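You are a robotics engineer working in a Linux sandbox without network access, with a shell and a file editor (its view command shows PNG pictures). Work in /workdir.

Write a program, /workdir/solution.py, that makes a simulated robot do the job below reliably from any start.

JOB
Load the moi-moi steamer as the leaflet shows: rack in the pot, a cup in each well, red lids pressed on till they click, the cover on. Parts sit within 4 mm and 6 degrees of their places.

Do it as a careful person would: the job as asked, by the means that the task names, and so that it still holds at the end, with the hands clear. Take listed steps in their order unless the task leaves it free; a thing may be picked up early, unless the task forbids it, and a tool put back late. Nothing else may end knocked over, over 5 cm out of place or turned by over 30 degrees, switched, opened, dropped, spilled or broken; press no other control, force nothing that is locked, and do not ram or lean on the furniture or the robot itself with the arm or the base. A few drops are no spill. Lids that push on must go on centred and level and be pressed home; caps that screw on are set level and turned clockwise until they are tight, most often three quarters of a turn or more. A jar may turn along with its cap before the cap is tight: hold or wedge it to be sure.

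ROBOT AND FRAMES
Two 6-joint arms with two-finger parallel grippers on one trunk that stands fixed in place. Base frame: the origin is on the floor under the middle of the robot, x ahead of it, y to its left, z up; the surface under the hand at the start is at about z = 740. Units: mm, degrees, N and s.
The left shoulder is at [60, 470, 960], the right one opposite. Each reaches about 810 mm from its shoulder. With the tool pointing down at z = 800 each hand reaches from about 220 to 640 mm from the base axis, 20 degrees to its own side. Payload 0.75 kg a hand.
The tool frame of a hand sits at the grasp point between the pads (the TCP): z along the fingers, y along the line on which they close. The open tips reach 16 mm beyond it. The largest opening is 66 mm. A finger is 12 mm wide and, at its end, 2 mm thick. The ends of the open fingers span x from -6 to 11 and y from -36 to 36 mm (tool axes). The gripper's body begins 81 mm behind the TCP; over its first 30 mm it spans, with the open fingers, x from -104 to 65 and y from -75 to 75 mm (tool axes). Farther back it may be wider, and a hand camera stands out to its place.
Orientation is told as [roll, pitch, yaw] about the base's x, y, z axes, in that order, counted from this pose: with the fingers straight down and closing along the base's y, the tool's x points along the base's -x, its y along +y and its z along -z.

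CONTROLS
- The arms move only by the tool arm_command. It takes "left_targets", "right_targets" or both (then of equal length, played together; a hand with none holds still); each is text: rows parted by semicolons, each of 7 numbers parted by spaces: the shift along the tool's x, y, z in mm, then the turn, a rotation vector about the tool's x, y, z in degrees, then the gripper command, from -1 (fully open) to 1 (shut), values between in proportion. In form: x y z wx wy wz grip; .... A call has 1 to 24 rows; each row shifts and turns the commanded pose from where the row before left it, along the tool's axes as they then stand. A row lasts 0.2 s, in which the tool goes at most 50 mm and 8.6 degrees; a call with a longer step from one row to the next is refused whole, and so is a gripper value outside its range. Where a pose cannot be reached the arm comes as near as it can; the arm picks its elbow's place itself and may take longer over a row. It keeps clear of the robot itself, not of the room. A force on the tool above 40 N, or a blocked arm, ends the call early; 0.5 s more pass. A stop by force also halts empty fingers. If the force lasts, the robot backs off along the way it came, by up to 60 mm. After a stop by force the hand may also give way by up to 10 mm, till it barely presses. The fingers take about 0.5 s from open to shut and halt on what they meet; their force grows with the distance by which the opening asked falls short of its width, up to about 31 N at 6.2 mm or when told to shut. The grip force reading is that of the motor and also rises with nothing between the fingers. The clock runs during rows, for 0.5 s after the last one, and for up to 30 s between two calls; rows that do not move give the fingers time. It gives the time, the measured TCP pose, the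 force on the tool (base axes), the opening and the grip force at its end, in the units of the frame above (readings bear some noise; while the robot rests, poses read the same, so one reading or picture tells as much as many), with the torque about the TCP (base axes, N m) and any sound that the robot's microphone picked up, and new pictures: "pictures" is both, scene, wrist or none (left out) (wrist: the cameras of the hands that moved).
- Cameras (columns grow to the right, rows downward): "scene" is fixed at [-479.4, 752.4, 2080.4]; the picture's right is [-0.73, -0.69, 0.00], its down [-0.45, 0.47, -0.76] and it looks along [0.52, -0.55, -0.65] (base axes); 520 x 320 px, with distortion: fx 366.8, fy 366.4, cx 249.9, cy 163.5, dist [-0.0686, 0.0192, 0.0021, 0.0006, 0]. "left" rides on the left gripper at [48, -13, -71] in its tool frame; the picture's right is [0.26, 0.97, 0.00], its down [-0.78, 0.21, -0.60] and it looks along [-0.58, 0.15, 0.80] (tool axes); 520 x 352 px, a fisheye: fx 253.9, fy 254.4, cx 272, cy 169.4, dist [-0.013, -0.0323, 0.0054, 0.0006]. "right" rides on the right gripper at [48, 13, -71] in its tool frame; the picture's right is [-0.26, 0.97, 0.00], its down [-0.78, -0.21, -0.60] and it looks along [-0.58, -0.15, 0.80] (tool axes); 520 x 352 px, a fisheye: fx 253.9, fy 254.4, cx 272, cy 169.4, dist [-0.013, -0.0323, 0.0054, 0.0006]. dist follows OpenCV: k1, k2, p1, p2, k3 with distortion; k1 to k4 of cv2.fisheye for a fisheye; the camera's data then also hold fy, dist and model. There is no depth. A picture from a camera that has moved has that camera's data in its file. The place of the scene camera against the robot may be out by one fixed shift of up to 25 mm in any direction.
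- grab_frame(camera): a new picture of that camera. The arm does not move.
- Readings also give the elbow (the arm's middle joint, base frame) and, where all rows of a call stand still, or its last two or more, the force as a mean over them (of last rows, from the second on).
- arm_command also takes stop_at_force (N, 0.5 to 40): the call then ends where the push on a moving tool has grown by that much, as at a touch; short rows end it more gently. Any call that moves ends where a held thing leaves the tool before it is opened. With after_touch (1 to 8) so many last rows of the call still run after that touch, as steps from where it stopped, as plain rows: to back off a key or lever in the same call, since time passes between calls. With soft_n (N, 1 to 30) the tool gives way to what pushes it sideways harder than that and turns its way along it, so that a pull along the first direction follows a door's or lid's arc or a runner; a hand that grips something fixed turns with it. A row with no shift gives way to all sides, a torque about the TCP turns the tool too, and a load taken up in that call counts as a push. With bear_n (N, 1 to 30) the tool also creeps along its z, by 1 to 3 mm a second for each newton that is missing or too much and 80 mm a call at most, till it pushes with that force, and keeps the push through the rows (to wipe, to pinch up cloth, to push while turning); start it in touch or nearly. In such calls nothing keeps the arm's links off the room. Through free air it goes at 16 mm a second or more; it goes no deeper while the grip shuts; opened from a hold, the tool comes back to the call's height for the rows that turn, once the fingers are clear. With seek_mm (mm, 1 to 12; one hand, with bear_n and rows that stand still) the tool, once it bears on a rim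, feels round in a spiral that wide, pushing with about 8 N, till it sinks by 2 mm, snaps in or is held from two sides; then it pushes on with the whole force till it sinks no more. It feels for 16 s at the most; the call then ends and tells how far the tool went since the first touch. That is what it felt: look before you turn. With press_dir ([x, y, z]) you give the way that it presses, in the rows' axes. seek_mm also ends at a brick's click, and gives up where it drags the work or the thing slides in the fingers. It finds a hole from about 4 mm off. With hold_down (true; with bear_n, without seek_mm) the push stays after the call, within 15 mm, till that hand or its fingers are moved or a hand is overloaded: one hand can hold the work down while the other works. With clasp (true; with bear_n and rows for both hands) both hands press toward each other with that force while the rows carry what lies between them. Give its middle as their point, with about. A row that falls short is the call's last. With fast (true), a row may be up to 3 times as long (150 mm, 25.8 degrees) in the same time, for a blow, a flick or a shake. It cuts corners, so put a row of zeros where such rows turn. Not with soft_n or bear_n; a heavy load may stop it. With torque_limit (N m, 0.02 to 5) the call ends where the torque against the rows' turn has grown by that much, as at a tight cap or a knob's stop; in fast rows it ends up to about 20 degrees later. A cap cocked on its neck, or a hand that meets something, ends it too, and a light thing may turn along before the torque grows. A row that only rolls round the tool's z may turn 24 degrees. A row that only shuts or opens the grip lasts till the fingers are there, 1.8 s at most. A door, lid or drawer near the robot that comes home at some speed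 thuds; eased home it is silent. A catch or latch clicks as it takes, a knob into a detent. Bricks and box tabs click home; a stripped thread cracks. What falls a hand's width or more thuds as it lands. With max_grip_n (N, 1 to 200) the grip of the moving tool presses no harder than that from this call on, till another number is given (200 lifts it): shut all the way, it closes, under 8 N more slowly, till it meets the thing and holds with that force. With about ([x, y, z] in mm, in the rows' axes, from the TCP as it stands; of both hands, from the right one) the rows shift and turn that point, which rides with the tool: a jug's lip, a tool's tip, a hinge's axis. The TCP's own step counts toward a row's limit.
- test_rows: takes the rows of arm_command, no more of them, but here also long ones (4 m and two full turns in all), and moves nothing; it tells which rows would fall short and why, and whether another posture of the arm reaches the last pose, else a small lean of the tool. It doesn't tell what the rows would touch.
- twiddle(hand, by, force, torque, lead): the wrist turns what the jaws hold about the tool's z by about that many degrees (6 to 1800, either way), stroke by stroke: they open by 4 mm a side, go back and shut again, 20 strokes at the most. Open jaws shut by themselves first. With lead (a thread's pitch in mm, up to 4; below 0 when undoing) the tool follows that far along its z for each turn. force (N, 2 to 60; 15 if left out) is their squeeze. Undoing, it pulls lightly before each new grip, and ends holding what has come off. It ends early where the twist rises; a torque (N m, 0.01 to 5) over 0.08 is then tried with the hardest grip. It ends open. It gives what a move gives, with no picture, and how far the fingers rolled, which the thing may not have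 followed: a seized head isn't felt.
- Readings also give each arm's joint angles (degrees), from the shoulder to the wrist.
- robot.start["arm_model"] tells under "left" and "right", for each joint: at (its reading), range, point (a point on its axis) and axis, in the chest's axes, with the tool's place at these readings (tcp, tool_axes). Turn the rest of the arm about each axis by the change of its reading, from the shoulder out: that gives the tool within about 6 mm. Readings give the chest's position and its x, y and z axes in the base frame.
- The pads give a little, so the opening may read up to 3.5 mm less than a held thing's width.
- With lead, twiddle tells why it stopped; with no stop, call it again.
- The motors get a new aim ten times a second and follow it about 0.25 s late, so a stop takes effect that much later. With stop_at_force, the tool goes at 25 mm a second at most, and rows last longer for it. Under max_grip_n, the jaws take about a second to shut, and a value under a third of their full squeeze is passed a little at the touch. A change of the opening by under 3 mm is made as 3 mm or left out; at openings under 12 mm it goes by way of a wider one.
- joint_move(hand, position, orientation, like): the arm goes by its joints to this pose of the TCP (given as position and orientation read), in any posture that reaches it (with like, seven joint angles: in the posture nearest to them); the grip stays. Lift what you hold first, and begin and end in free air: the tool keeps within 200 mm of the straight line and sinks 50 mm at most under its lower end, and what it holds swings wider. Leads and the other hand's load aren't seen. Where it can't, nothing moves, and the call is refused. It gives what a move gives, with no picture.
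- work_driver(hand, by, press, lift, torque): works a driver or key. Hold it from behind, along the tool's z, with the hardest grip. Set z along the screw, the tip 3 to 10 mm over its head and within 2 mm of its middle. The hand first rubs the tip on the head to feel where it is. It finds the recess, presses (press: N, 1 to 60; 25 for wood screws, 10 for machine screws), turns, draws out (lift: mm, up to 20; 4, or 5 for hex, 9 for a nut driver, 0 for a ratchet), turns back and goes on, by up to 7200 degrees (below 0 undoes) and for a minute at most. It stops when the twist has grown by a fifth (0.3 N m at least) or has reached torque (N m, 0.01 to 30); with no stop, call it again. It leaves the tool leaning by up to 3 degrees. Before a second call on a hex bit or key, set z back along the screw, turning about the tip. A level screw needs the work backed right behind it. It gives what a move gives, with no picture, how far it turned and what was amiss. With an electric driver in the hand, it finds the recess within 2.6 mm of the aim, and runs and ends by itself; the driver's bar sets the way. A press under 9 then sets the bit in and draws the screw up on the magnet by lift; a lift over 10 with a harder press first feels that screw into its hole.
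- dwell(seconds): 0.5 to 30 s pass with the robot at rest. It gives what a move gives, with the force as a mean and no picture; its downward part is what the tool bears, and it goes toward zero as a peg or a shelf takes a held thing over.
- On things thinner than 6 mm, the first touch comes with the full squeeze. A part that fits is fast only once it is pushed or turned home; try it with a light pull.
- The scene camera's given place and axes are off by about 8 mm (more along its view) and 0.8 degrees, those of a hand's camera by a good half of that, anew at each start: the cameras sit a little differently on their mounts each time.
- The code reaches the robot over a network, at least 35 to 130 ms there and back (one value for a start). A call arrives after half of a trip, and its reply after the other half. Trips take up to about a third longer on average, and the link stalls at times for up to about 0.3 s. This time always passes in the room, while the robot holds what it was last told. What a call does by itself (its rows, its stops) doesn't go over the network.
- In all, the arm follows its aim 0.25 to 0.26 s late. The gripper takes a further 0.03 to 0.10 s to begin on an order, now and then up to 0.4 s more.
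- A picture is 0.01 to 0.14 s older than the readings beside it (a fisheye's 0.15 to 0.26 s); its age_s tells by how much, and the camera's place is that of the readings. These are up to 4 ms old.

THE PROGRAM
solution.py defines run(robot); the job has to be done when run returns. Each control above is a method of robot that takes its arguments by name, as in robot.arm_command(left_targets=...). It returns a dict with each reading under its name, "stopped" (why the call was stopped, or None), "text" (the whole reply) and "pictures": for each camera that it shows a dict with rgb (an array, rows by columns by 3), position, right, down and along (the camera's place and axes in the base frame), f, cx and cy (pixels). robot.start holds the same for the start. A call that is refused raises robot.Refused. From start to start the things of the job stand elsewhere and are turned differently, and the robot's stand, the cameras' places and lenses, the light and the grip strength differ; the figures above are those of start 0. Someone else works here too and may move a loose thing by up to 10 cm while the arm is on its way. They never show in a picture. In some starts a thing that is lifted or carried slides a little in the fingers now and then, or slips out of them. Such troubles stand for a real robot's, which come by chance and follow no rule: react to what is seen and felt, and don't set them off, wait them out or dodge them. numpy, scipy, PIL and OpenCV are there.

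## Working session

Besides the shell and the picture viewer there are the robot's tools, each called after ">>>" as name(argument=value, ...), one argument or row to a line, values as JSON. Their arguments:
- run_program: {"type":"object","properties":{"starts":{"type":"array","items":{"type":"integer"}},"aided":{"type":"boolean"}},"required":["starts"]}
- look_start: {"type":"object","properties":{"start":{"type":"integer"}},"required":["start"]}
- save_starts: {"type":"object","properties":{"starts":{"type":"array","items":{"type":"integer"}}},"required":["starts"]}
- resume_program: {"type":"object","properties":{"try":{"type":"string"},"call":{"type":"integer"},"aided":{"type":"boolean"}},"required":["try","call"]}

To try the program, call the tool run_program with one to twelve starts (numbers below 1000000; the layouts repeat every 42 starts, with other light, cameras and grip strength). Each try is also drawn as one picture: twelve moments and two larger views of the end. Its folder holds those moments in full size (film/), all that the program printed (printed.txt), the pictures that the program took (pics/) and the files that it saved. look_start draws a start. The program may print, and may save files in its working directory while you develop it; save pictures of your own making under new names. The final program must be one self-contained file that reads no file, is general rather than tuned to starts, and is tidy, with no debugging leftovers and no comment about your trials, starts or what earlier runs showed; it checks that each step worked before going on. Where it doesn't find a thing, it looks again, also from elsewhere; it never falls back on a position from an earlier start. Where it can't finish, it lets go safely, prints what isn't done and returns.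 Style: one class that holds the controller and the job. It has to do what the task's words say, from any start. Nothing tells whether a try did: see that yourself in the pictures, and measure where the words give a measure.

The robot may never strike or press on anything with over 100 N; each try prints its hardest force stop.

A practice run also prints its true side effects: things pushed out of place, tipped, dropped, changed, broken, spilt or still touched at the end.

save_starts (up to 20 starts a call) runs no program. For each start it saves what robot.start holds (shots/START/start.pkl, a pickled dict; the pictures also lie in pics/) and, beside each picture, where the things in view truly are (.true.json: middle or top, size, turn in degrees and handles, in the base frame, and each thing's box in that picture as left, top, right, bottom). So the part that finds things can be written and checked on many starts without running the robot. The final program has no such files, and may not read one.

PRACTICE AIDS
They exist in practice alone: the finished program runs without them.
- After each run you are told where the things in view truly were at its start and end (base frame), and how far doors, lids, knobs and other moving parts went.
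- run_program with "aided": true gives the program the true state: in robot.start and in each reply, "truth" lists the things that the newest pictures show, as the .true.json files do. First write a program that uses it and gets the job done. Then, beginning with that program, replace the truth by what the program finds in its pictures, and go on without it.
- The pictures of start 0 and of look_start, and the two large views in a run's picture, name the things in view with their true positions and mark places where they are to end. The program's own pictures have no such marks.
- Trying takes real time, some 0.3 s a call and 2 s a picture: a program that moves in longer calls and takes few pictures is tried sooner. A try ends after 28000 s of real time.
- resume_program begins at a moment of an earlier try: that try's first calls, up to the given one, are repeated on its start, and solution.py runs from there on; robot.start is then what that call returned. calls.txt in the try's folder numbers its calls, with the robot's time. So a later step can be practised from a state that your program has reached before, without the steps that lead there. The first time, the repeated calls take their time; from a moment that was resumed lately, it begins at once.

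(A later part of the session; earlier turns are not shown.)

>>> run_program(
  starts=[14,0,26],
  aided=true,
)

```text
start 14: the program ran to its end; ended at 161 s after 88 calls; force stops 0; side effects: none; picture: runs/021_start14/film.png
truly, at the start (base frame, mm): steamer pot middle [554.0, 51.0, 790.0], turned 1.0 degrees; steamer rack middle [581.0, 303.0, 782.0], turned -98.0 degrees; moi-moi cup middle [413.0, 240.0, 765.0], turned -156.0 degrees; moi-moi cup middle [227.0, 217.0, 765.0], turned 93.0 degrees; moi-moi cup middle [296.0, 311.0, 765.0], turned -40.0 degrees; moi-moi cup middle [425.0, 476.0, 765.0], turned 10.0 degrees; moi-moi cup middle [649.0, 497.0, 765.0], turned -165.0 degrees; steamer cover middle [588.0, -227.0, 760.0], turned -92.0 degrees; red cup lid middle [309.0, 192.0, 746.0], turned 15.0 degrees; red cup lid middle [536.0, -400.0, 746.0], turned 177.0 degrees; red cup lid middle [383.0, -398.0, 746.0], turned -150.0 degrees; red cup lid middle [370.0, -198.0, 746.0], turned -81.0 degrees; red cup lid middle [329.0, -305.0, 746.0], turned 140.0 degrees
truly, at the end (base frame, mm): steamer pot middle [330.0, -9.0, 790.0], turned 4.0 degrees; steamer rack middle [333.0, -12.0, 787.0], turned -142.0 degrees; moi-moi cup middle [413.0, 240.0, 765.0], turned -156.0 degrees; moi-moi cup middle [296.0, 311.0, 765.0], turned -40.0 degrees; moi-moi cup middle [425.0, 476.0, 765.0], turned 10.0 degrees; moi-moi cup middle [649.0, 497.0, 765.0], turned -165.0 degrees; steamer cover middle [588.0, -227.0, 760.0], turned -92.0 degrees; red cup lid middle [309.0, 192.0, 746.0], turned 15.0 degrees; red cup lid middle [536.0, -400.0, 746.0], turned 177.0 degrees; red cup lid middle [383.0, -398.0, 746.0], turned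 -150.0 degrees; red cup lid middle [370.0, -198.0, 746.0], turned -81.0 degrees; red cup lid middle [329.0, -305.0, 746.0], turned 140.0 degrees
.96  -1.15] [11.3, -9.8, -1.1]
    [-7.43 -0.21 -4.17] [-18.51  -9.06  -3.24] [11.4, -9.3, 0.4]
    [-5.05  0.26 -5.11] [-21.04  -8.94  -5.8 ] [10.5, -7.7, 2.0]
    [-5.16  0.82 -5.38] [-23.62  -8.52  -8.49] [8.2, -6.2, 2.2]
    [-0.52  2.87 -4.58] [-23.88  -7.09 -10.78] [7.8, -4.4, 4.2]
    [-5.43  0.84  1.68] [-26.6   -6.67  -9.94] [9.1, -2.3, 10.5]
    [3.07 0.27 3.71] [-25.06  -6.53  -8.08] [6.8, -4.6, 0.5]
    [ 3.14 -1.5   6.2 ] [-23.49  -7.29  -4.98] [4.0, 3.5, 4.4]
pot [325.73  -9.37 840.06] 4.0
fetch rack [575.14 302.7  755.72] [325.73  -9.37 760.36] left 15 -20.0 -60.0
  aim [ 0.91  0.08 -0.87] 0.47 0.3 2
  aim [ 0.79 -0.02 -0.41] 0.47 0.3 2
      miss [ 0.78 -0.29 31.03]
      miss [ 0.02 -0.8  22.92]
      miss [-0.1   1.1  15.01]
      miss [0.04 1.66 7.89]
      miss [-0.01  1.49  0.08]
      miss [-0.67  0.54 27.68]
      miss [ 2.8  -0.9  23.05]
      miss [ 1.87 -0.35 15.72]
      miss [ 0.91 -0.19  5.87]
      miss [ 1.72 -0.31  2.11]
      miss [ 0.13  0.01 29.6 ]
      miss [ 0.02  0.13 19.35]
      miss [-0.13 -0.3   9.88]
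      miss [ 1.04 -1.17  0.86]
  grip [ 1.04 -1.17  0.86] 19.4 29.2
  load [-2.25 -0.09 -0.7 ] [-0.07 -0.37 -0.04] 0.41 0.97 [0.09 0.07 0.14 0.15 0.22] 19.4
  load [ 0.01 -0.02 -0.15] [-0.03 -0.05  0.01] 0.41 0.97 [0.08 0.07 0.14 0.14 0.22] 19.4
  pot seen [-0.24  0.05 -0.29] ['lid', 'cover']
      miss [ 3.08  0.47 22.76]
      miss [ 2.57  2.5  12.75]
      miss [0.54 0.86 6.08]
      miss [-0.22 -0.61  3.1 ]
      miss [-1.55  1.61 -3.72]
      miss [-1.16  2.65 24.24]
      miss [ 1.48 -2.68 21.58]
      miss [-0.29 -0.77 11.76]
      miss [ 4.59 -0.68  7.99]
      miss [ 2.78  0.82 -0.59]
      miss [ 0.8   1.48 28.72]
      miss [ 0.15  1.07 19.38]
      miss [ 0.93 -1.13 11.45]
      miss [-0.37 -1.72  6.8 ]
      miss [-0.35  0.84 -3.61]
   down [ 1.81 -1.69 98.19] [-2.5, 3.8, -1.1]
   down [ 2.32 -1.99 91.25] [1.9, -0.6, 0.6]
   down [ 1.42 -1.6  82.15] [-0.5, 0.0, 0.4]
   down [-0.11 -2.94 72.39] [-1.7, 3.4, 0.3]
   down [ 1.7  -1.22 64.4 ] [-0.8, 0.1, 0.0]
   down [ 0.13  1.97 53.17] [-1.1, 4.1, -1.0]
   down [ 0.73  0.34 45.16] [-2.3, 5.0, 0.1]
   down [-0.8   1.72 35.02] [-2.9, 8.2, -1.3]
   down [-0.45  0.5  24.94] [-3.9, 9.4, -1.9]
   down [ 0.95 -2.33 19.41] [-0.8, 2.8, -1.2]
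   down [-1.16 -0.45  9.14] [-3.3, 6.3, 0.6]
   down [ 1.38 -1.26  5.57] [-1.5, 2.0, 1.3]
   down [ 1.4  -0.61  3.39] [-0.3, 1.3, 1.4]
   down [1.53 1.56 0.69] [-4.8, 9.5, 1.9]
SETBACK a rack does not stand where it was set down

start 0: the program ran to its end; ended at 630 s after 471 calls; force stops 1, the hardest at 40 N; side effects: none; picture: runs/021_start0/film.png
truly, at the start (base frame, mm): steamer pot middle [540.0, 114.0, 790.0], turned 4.0 degrees; steamer rack middle [590.0, 355.0, 782.0], turned -90.0 degrees; moi-moi cup middle [275.0, 116.0, 765.0], turned -120.0 degrees; moi-moi cup middle [556.0, 527.0, 765.0], turned -143.0 degrees; moi-moi cup middle [444.0, 357.0, 765.0], turned 86.0 degrees; moi-moi cup middle [747.0, 474.0, 765.0], turned 74.0 degrees; moi-moi cup middle [417.0, 475.0, 765.0], turned -103.0 degrees; steamer cover middle [595.0, -160.0, 760.0], turned -90.0 degrees; red cup lid middle [432.0, -61.0, 746.0], turned -89.0 degrees; red cup lid middle [325.0, -32.0, 746.0], turned 121.0 degrees; red cup lid middle [360.0, -243.0, 746.0], turned -108.0 degrees; red cup lid middle [644.0, -375.0, 746.0], turned 33.0 degrees; red cup lid middle [436.0, -413.0, 746.0], turned 103.0 degrees
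truly, at the end (base frame, mm): steamer pot middle [329.0, 17.0, 790.0], turned 7.0 degrees; steamer rack middle [331.0, 22.0, 787.0], turned -139.0 degrees; moi-moi cup middle [373.0, -27.0, 785.0], turned -110.0 degrees; moi-moi cup middle [268.0, 35.0, 785.0], turned 24.0 degrees; moi-moi cup middle [391.0, 46.0, 785.0], turned 134.0 degrees; moi-moi cup middle [298.0, -34.0, 785.0], turned -46.0 degrees; moi-moi cup middle [325.0, 86.0, 785.0], turned -9.0 degrees; steamer cover middle [595.0, -160.0, 760.0], turned -90.0 degrees; red cup lid middle [373.0, -27.0, 808.0], turned 132.0 degrees; red cup lid middle [391.0, 46.0, 808.0], turned 100.0 degrees; red cup lid middle [325.0, 86.0, 808.0], turned -68.0 degrees; red cup lid middle [644.0, -375.0, 746.0], turned 33.0 degrees; red cup lid middle [436.0, -413.0, 746.0], turned 103.0 degrees
 [-0.02, 0.0, -0.05] left_grip_wi
  noted [0.6  3.91 0.09] 0.54 0.2
fetch lid [ 363.26 -244.43  752.2 ] [320.3   72.68 813.06] right 15 40.0 86.14733414552202
  aim [-0.2   0.04 -0.05] 0.69 0.1 3
  aim [ 0.    0.07 -0.39] 0.94 0.3 2
      miss [ 0.12 -1.56 29.96]
      miss [-1.07 -0.62 20.01]
      miss [-0.68  0.47 13.38]
      miss [-0.85  0.7   6.05]
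      miss [ 0.1  -0.16  0.34]
  grip [ 0.1  -0.16  0.34] 54.9 31.5
  load [-0.23  0.19 -0.45] [-0.23  0.23 -0.  ] 0.78 1.0 [0.15 0.1  0.26 0.38 0.36] 54.9
  load [0.17 0.18 0.08] [ 0.25 -0.08 -0.01] 0.64 1.0 [0.16 0.11 0.26 0.4  0.45] 54.9
  load [ 0.05  0.09 -0.64] [-1.06  0.06  0.  ] 0.58 1.0 [0.18 0.13 0.29 0.48 0.5 ] 54.9
  cup seen [-0.81  1.12  0.42] ['cup', 'lid']
      miss [ 5.13 -2.86 30.47]
      miss [-1.57 -2.23 19.73]
      miss [-0.24 -0.07 11.33]
      miss [0.39 1.32 6.99]
      miss [-0.15 -0.88 -2.07]
      miss [-1.8  -1.72 26.1 ]
      miss [ 0.6   2.83 24.34]
      miss [ 0.17  0.41 15.04]
      miss [-0.06 -0.11  6.64]
      miss [0.45 0.79 1.47]
      miss [-0.03  0.52 31.12]
      miss [ 0.9   1.93 28.23]
      miss [ 0.94  1.04 18.71]
      miss [ 0.72 -1.23  8.  ]
      miss [0.43 0.22 0.3 ]
   down [ 0.51  0.67 10.35] [-4.9, -10.0, 3.9]
   down [0.02 3.49 9.56] [-3.9, -6.9, 7.7]
   press 8 [0.46 3.76 2.5 ] [-1.1, -2.4, 9.5] time_s: 620.2 left_position: [331.4, 499.2, 999.4] left_orientation: [-2.3, 0.3, 2.3] left_ft_force: [0.1, -0.7, -0.9] left_mean force: [0.27, -0.02, -0.01] left_moment: [-0.05, 0.02, -0.01] left_grip
   press 15 [1.73 6.04 2.17] [-3.3, -8.4, 15.6] time_s: 622.4 left_position: [331.4, 499.2, 999.4] left_orientation: [-2.3, 0.3, 2.3] left_ft_force: [0.6, 0.4, -0.5] left_mean force: [0.31, 0.09, 0.0] left_moment: [-0.01, -0.01, -0.04] left_grip_wi
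   press 22 [2.65 7.03 1.31] [-2.8, -8.5, 22.9] time_s: 624.5 left_position: [331.3, 499.2, 999.4] left_orientation: [-2.3, 0.3, 2.3] left_ft_force: [-0.3, 0.0, -0.5] left_mean force: [0.25, -0.02, -0.06] left_moment: [0.03, -0.02, -0.01] left_grip
   press 30 [ 5.06 13.21  0.56] [-10.7, -22.1, 31.0] time_s: 626.7 left_position: [331.3, 499.2, 999.4] left_orientation: [-2.3, 0.3, 2.3] left_ft_force: [-0.1, -0.5, -0.4] left_mean force: [-0.16, -0.19, 0.05] left_moment: [-0.02, 0.02, 0.01] left_grip
STOPPED stopped in row 1 (right hand): the force on the tool passed its limit at 40 N (the readings are from after the stop); the commanded pose is now the measured one []
SETBACK a lid does not stand where it was set down

start 26: the program ran to its end; ended at 151 s after 89 calls; force stops 0; side effects: none; picture: runs/021_start26/film.png
truly, at the start (base frame, mm): steamer pot middle [609.0, 41.0, 790.0], turned 0.0 degrees; steamer rack middle [589.0, 280.0, 782.0], turned 1.0 degrees; moi-moi cup middle [369.0, 389.0, 765.0], turned -152.0 degrees; moi-moi cup middle [335.0, 193.0, 765.0], turned 76.0 degrees; moi-moi cup middle [774.0, 459.0, 765.0], turned 175.0 degrees; moi-moi cup middle [475.0, 447.0, 765.0], turned -104.0 degrees; moi-moi cup middle [457.0, 539.0, 765.0], turned -158.0 degrees; steamer cover middle [645.0, -210.0, 760.0], turned -90.0 degrees; red cup lid middle [369.0, -118.0, 746.0], turned 46.0 degrees; red cup lid middle [452.0, -210.0, 746.0], turned -98.0 degrees; red cup lid middle [369.0, 10.0, 746.0], turned -78.0 degrees; red cup lid middle [419.0, -472.0, 746.0], turned 52.0 degrees; red cup lid middle [624.0, -460.0, 746.0], turned -10.0 degrees
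truly, at the end (base frame, mm): steamer pot middle [609.0, 41.0, 790.0], turned 0.0 degrees; steamer rack middle [589.0, 280.0, 782.0], turned 1.0 degrees; moi-moi cup middle [369.0, 389.0, 765.0], turned -152.0 degrees; moi-moi cup middle [335.0, 193.0, 765.0], turned 76.0 degrees; moi-moi cup middle [774.0, 459.0, 765.0], turned 175.0 degrees; moi-moi cup middle [475.0, 447.0, 765.0], turned -104.0 degrees; moi-moi cup middle [457.0, 539.0, 765.0], turned -158.0 degrees; steamer cover middle [645.0, -210.0, 760.0], turned -90.0 degrees; red cup lid middle [375.0, -296.0, 746.0], turned 25.0 degrees; red cup lid middle [452.0, -210.0, 746.0], turned -98.0 degrees; red cup lid middle [296.0, -209.0, 746.0], turned -88.0 degrees; red cup lid middle [419.0, -472.0, 746.0], turned 52.0 degrees; red cup lid middle [624.0, -460.0, 746.0], turned -10.0 degrees; leaflet middle [880.0, 38.0, 873.0], turned -90.0 degrees
.])), ('lid', array([ 448., -210.])), ('lid', array([ 364., -117.])), ('lid', array([ 621., -460.])), ('lid', array([ 415., -473.])), ('rack', array([583., 284.])), ('cover', array([ 641., -210.])), ('pot', array([605.,  43.]))]
aside lid [364.27  12.18 752.05] [ 292. -208.  752.] right 15 60.0 50.0
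  aim [-0.9  -0.47  1.4 ] 0.9 0.3 3
  aim [-0.77 -0.07  1.15] 0.94 0.4 2
      miss [ 0.11 -1.58 29.73]
      miss [-0.42 -2.56 17.47]
      miss [-0.17  0.91 10.45]
      miss [-0.03  1.33  6.37]
      miss [-1.42 -0.35 -0.75]
      miss [-0.77 -0.88 26.88]
      miss [ 1.48  1.38 21.27]
      miss [ 1.24  0.07 14.2 ]
      miss [0.48 2.87 9.85]
      miss [-1.62 -0.16 -0.79]
      miss [-0.46  0.53 29.95]
      miss [ 0.9   0.72 24.38]
      miss [ 0.59  0.35 15.73]
      miss [-0.3  -1.33  5.63]
      miss [-1.08 -2.91 -0.75]
      miss [-0.37 -0.8  30.8 ]
      miss [ 1.99  2.67 26.9 ]
      miss [ 0.68  0.25 17.12]
      miss [0.78 0.2  9.01]
      miss [ 0.65 -0.1   0.1 ]
  grip [ 0.65 -0.1   0.1 ] 54.9 33.3
  load [-0.14  0.5  -0.73] [-0.12  0.22 -0.  ] 0.78 1.0 [0.17 0.19 0.31 0.39 0.34] 54.9
  load [-0.    0.02 -0.02] [-0.24  0.14 -0.  ] 0.62 1.0 [0.17 0.19 0.3  0.5  0.35] 54.9
      miss [ 1.96  1.76 32.02]
      miss [ 0.97 -0.03 25.1 ]
      miss [-1.12 -1.53 16.13]
      miss [-1.47 -0.55  7.86]
      miss [-1.27 -0.13  0.83]
   down [ 0.17 -0.96  4.47] [0.7, 0.1, 3.2]
   down [-2.18 -1.62  0.95] [-0.7, 0.4, 2.7]
  noted [ 0.25 -1.07  0.05] 0.93 0.3
aside lid [ 363.09 -117.89  752.06] [ 368. -296.  752.] right 15 50.0 30.0
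  aim [-0.21  0.13  0.34] 0.93 0.3 4
  aim [-0.2  -0.    0.38] 0.96 0.5 3
      miss [-0.3   0.19 29.14]
      miss [-0.19 -0.52 19.55]
      miss [-0.81 -1.02  8.58]
      miss [1.51 0.07 0.64]
      miss [ 1.42  0.53 29.91]
      miss [ 0.85  1.55 22.17]
      miss [ 1.07  1.67 14.66]
      miss [-0.04  0.97  8.12]
      miss [-0.75  0.53 -0.28]
  grip [-0.75  0.53 -0.28] 54.6 33.3
  load [-0.33  0.58 -1.23] [-0.32  0.6   0.  ] 0.78 1.0 [0.19 0.17 0.31 0.38 0.34] 54.6
  load [-0.05  0.11 -0.05] [-0.1   0.14 -0.  ] 0.75 1.0 [0.19 0.17 0.3  0.39 0.34] 54.6
      miss [-0.73 -1.16 28.25]
      miss [-1.97 -0.99 18.76]
      miss [-1.5   0.1   9.33]
      miss [-0.96  0.7   1.47]
   down [2.49 0.59 3.09] [1.1, -0.5, 2.7]
   down [ 1.27 -0.22  0.52] [-1.7, -0.8, 8.1]
  noted [ 0.61 -0.63 -0.25] 0.92 0.4
drag left [604.06  42.22 840.01] [325.   0. 740.] [247.66 -11.7  818.01] 21.99999999999997 -10.0
SETBACK a pot is not where it was
```

```bash
cd /workdir; ls; ls src tools runs | head -120; wc -l src/*.py
```

```text
__pycache__
cal26.pkl
mounts.pkl
pics
runs
shots
solution.py
src
start0
tools
view
runs:
003_start0
004_start0
005_start2
005_start6
005_start7
006_start2
007_start26
008_start26
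009_start0
009_start12
009_start26
009_start33
010_start26
011_start26
012_start26
012_start3
013_start14
013_start56
014_start14
014_start56
015_start14
016_start14
017_start14
018_start0
018_start14
018_start26
019_start14
020_start14
020_start26
021_start0
021_start14
021_start26

src:
a_head.py
b_kin.py
c_vis.py
d_cal.py
e_move.py
f_map.py
g_turn.py
h_plan.py
i_look.py
j_hand.py
k_job.py
z_run.py

tools:
base.py
base2.py
build.sh
dev.py
devtail.py
exp1.py
exp2.py
exp3.py
exp4.py
exp5.py
exp6.py
exp7.py
fing.py
fitmodel.py
fr.py
geo1.py
kin.py
mont.py
pnp.py
replay.py
t1.py
t10.py
t11.py
t12.py
t13.py
t14.py
t15.py
t16.py
t17.py
t18.py
t2.py
t3.py
t4.py
t5.py
t6.py
t7.py
t8.py
t9.py
vis.py
  155 src/a_head.py
   82 src/b_kin.py
  271 src/c_vis.py
   70 src/d_cal.py
  169 src/e_move.py
   89 src/f_map.py
   26 src/g_turn.py
   89 src/h_plan.py
   78 src/i_look.py
  165 src/j_hand.py
   94 src/k_job.py
    7 src/z_run.py
 1295 total
```

```bash
cd /workdir; cat src/a_head.py src/b_kin.py
```

```text
"""Load the moi-moi steamer: rack into the pot, a cup into each well, lids pressed on, cover on.

Units are mm, degrees and N. Every part is round, so the hand cameras find it by fitting its
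outline. The same fits calibrate the arms, whose readings are a few degrees off. The pot is
first drawn to where both hands reach into it.
"""
from itertools import product
from types import SimpleNamespace as Record

import cv2
import numpy as np
from scipy import ndimage
from scipy.spatial import cKDTree
from scipy.spatial.transform import Rotation

HANDS = ("left", "right")
SIDE = {"left": 1.0, "right": -1.0}
JOINTS = [0, 1, 3, 4, 5, 6]
UP = np.array([0.0, 0.0, 1.0])
TOOL_DOWN = np.diag([-1.0, 1.0, -1.0])
TABLE_Z = 740.0
WIDEST = 66.0
STRETCH = 597.0   # farthest that a wrist is taken from its shoulder
LIMIT_MARGIN = np.array([6.0, 1.0, 6.0, 8.0, 8.0, 7.0])

# A part's origin is the middle of its main circle, `level` above its foot. `circles` are (radius,
# height from the origin) and make up the outline that the camera sees. `solids` are (inner radius,
# outer radius, top) and fill the room that it takes. It is held `hold` above its foot, where it is
# `width` wide, `bite` up the fingers.
PARTS = {
    "lid": Record(count=5, level=12.0, radius=28.0, circles=[(27.9, 0.0), (27.9, -12.0)],
                  solids=[(0, 28, 12)], hold=8.0, width=56.0, bite=4.0),
    "cup": Record(count=5, level=50.0, radius=27.0, circles=[(23.4, 0.0), (23.5, -9.0)],
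                  solids=[(0, 27, 50)], hold=40.0, width=54.0, bite=7.0),
    "rack": Record(count=1, level=16.0, radius=102.0, circles=[(101.8, 1.0), (101.8, -1.0)],
                   solids=[(0, 102, 29), (0, 10, 84)], hold=76.0, width=18.6, bite=7.0),
    "cover": Record(count=1, level=10.0, radius=115.0, circles=[(114.8, 0.0), (114.8, -2.0)],
                    solids=[(0, 115, 14), (0, 80, 27), (0, 15, 41)], hold=34.0, width=30.0, bite=6.0),
    "pot": Record(count=1, level=100.0, radius=112.0, circles=[(112.0, 0.0)], solids=[(106, 112, 100)]),
}
WELL_ORBIT, WELL_RADIUS, WELL_DEPTH = 64.0, 24.2, 13.0
HOLE_RINGS = [(20.0, 8), (32.0, 12), (46.0, 18), (60.0, 24), (74.0, 30), (88.0, 36)]
HOLES = np.array([[r * np.cos(2 * np.pi * k / n), r * np.sin(2 * np.pi * k / n), 0.0]
                  for r, n in HOLE_RINGS for k in range(n)])

STATION = np.array([325.0, 0.0, TABLE_Z])   # both hands reach all wells of a pot that stands here
POT_FLOOR = 4.3
LEANS = (0, 8, 15, 22, 28, 33, 38, 43)
ALL_YAWS = np.arange(-180.0, 180.0, 10.0)

# Poses (x, y, z, yaw, lean) from which the left hand surveys the table; the right one mirrors them.
SURVEY = [(270, 380, 1060, 0, -8), (450, 400, 1040, 0, -5), (590, 430, 1000, 0, 10), (450, 420, 1000, -80, 0),
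          (430, 130, 1030, -20, -8), (420, 200, 980, 100, 0), (290, 130, 1050, -20, -10)]

CELL = 4.0
GRID = np.mgrid[0:1000:CELL, -900:900:CELL, 0:1].reshape(3, 250, 450).transpose(1, 2, 0)

# Corners of the blocks that a finger fills, from its inner face, in the tool's axes.
FINGER_BLOCKS = [
    np.array([[8, 0, 16], [8, 1.5, 16], [-2, 0, 16], [23, 5, -60], [23, 36, -60], [-30, 8, -60]], float),
    np.array([[19, 24, -36], [24, 39, -48], [24, 41, -62], [24, 5, -62], [0, 41, -62], [-35, 20, -80]], float),
]
# Points on the underside of the gripper's body and of its camera.
HAND_HULL = np.vstack([np.mgrid[-104:66:13, -75:76:15, -81:-80].reshape(3, -1).T,
                       np.mgrid[30:73:7, -35:36:10, -60:-59].reshape(3, -1).T])

# Spread of each arm's unknowns: joint offsets, sag under gravity, camera shift, camera turn.
ARM_SPREAD = np.array([1.2, 0.8, 1.0, 3.0, 3.0, 3.0] + [0.001, 0.7, 0.7, 1.0, 1.0, 0.001]
                      + [0.5] * 3 + [0.2] * 3)


# How far friction leaves each joint behind its command, and by how much it lags either way.
FRICTION = np.array([0.3, 0.7, 0.42, 0.1, 0.15, 0.25])
STEADY_LAG = np.array([0.0, -0.45, 0.2, 0.2, -0.25, 0.0])


class Setback(Exception):
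    """A step did not work out."""


class Part(Record):
    """A record that is told apart from others by identity."""

    __eq__, __hash__ = object.__eq__, object.__hash__


def turn(axis, degrees):
    """Rotation about the x (0), y (1) or z (2) axis."""
    c, s = np.cos(np.radians(degrees)), np.sin(np.radians(degrees))
    i, j = (axis + 1) % 3, (axis + 2) % 3
    m = np.eye(3)
    m[i, i], m[i, j], m[j, i], m[j, j] = c, -s, s, c
    return m


def spin(vector):
    """Rotation matrix of a rotation vector in degrees."""
    return cv2.Rodrigues(np.radians(np.asarray(vector, float)))[0]


def angle_of(matrix):
    """Rotation vector, in degrees, of a rotation matrix."""
    return Rotation.from_matrix(matrix).as_rotvec(degrees=True)


def aim(yaw, lean):
    """Tool axes with the fingers leaning by `lean` toward the bearing `yaw`, where the camera looks."""
    return turn(2, yaw) @ turn(1, -lean) @ TOOL_DOWN


def wrap(degrees, period=360.0):
    return (degrees + period / 2) % period - period / 2


def bearing(vector):
    return np.degrees(np.arctan2(vector[1], vector[0]))


def radial(degrees):
    """Level unit vectors at these bearings."""
    a = np.radians(degrees)
    return np.stack([np.cos(a), np.sin(a), np.zeros_like(a)], -1)


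def apart(a, b):
    """Level distance."""
    return float(np.hypot(a[0] - b[0], a[1] - b[1]))


def off_line(points, a, b):
    """Level distance of points from the line between a and b."""
    way, rest = (b - a)[:2], (points - a)[..., :2]
    along = np.clip(rest @ way / (way @ way + 1e-9), 0, 1)
    return np.linalg.norm(rest - along[..., None] * way, axis=-1)


def tilt_of(axes):
    return float(np.degrees(np.arccos(np.clip(axes[2, 2], -1, 1))))


def sample(image, uv):
    return ndimage.map_coordinates(image, [uv[..., 1], uv[..., 0]], order=1, mode="constant")


class Steamer:
    """Controller and job."""

    def __init__(self, robot):
        self.robot, self.reply = robot, robot.start
        self.arms = [self.make_arm(hand) for hand in HANDS]
        for arm in self.arms:
            arm.command = self.read_joints(arm)
        self.parts, self.shots = [], []
        self.table = np.zeros(GRID.shape[:2], bool)

    # ------------------------------------------------------------------ kinematics

    def make_arm(self, hand):
        model = self.reply["arm_model"][hand]
        points = np.array(model["point"], float)
        upper, fore = points[3] - points[1], points[5] - points[3]
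        return Part(
            hand=hand, side=SIDE[hand], shoulder=points[1] + self.reply["chest position"],
            upper=np.linalg.norm(upper), fore=np.linalg.norm(fore),
            tool=np.linalg.norm(model["tcp"] - points[5]),
            crook=model["at"][3] - np.degrees(np.arccos(
                upper @ fore / np.linalg.norm(upper) / np.linalg.norm(fore))),
            limits=np.array(model["range"], float)[JOINTS],
            mount=np.zeros(6), errors=np.zeros(len(ARM_SPREAD)),
            sense=np.zeros(6), opening=WIDEST, load=None, parked=False)

    @staticmethod
    def chain(arm, q):
        """Tool pose at joint angles q, with each joint's axis and a point on it."""
        base = turn(2, -arm.side * q[0])
        elbow = arm.shoulder + arm.upper * (base @ turn(1, q[1] + arm.crook))[:, 2]
        fore = base @ turn(1, q[1] + q[2])
        wrist = elbow + arm.fore * fore[:, 2]
        rolled = fore @ turn(2, -arm.side * q[3])
        axes = rolled @ turn(1, q[4]) @ turn(2, -arm.side * q[5])
        return Record(
            p=wrist + arm.tool * axes[:, 2], R=axes,
            points=np.array([arm.shoulder, arm.shoulder, elbow, wrist, wrist, wrist]),
            axes=np.array([-arm.side * UP, base[:, 1], base[:, 1], -arm.side * fore[:, 2],
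                           rolled[:, 1], -arm.side * axes[:, 2]]))

    @staticmethod
    def jacobian(links, point):
        """Shift of a point on the tool (mm) and turn of the tool (degrees) per joint degree."""
        return np.vstack([np.radians(np.cross(links.axes, point - links.points)).T, links.axes.T])

    @staticmethod
    def inverse(arm, p, R):
        """Joint angles for a tool pose, or None where the arm is too short."""
        w = p - arm.tool * R[:, 2] - arm.shoulder
        c = (w @ w - arm.upper ** 2 - arm.fore ** 2) / (2 * arm.upper * arm.fore)
        if abs(c) > 1:
            return None
        bend = np.arccos(c)
        rise = np.degrees(np.arctan2(np.hypot(w[0], w[1]), w[2])
                          - np.arctan2(arm.fore * np.sin(bend), arm.upper + arm.fore * c))
        m = (turn(2, bearing(w)) @ turn(1, rise + np.degrees(bend))).T @ R
        return np.array([-arm.side * bearing(w), rise - arm.crook, np.degrees(bend) + arm.crook,
                         -arm.side * bearing(m[:, 2]), tilt_of(m),
                         -arm.side * bearing([-m[2, 0], m[2, 1]])])

    def read_joints(self, arm):
        """Joint readings, made finer with the reading of the tool's pose."""
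        q = np.array(self.reply[arm.hand + "_joint angles"], float)[JOINTS]
        R = Rotation.from_euler("xyz", self.reply[arm.hand + "_orientation"],
                                degrees=True).as_matrix() @ TOOL_DOWN
        links = self.chain(arm, q)
        gap = np.r_[self.reply[arm.hand + "_position"] - links.p, angle_of(R @ links.R.T)]
        weights = np.array([0.4, 0.4, 0.4, 1.0, 1.0, 1.0])
        J = self.jacobian(links, links.p) * weights[:, None]
        return q + np.linalg.solve(J.T @ J + np.eye(6), J.T @ (gap * weights))

    def gravity(self, arm, q):
        """Gravity's torque on each joint, as a share of its largest."""
        links = self.chain(arm, q)
        levers = np.cross(links.points[3] + 90 * links.R[:, 2] - links.points, -UP)
        return (levers * links.axes).sum(1) / [600, 600, 300, 90, 90, 90]

    def true_joints(self, arm, q):
        return q + arm.errors[:6] + arm.errors[6:12] * self.gravity(arm, q)

    def camera_pose(self, arm, q):
        """Calibrated tool pose, camera place and camera axes at the joint readings q."""
        links = self.chain(arm, self.true_joints(arm, q))
        place, axes = self.camera_mount(arm, arm.mount + arm.errors[12:])
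        return links, links.p + links.R @ place, links.R @ axes

    @staticmethod
    def camera_mount(arm, error):
        axes = turn(2, -90 - 14.84 * arm.side) @ turn(0, 36.62) @ turn(2, 180)
        return np.array([48.0, -12.8 * arm.side, -70.5]) + error[:3], spin(error[3:]) @ axes
```

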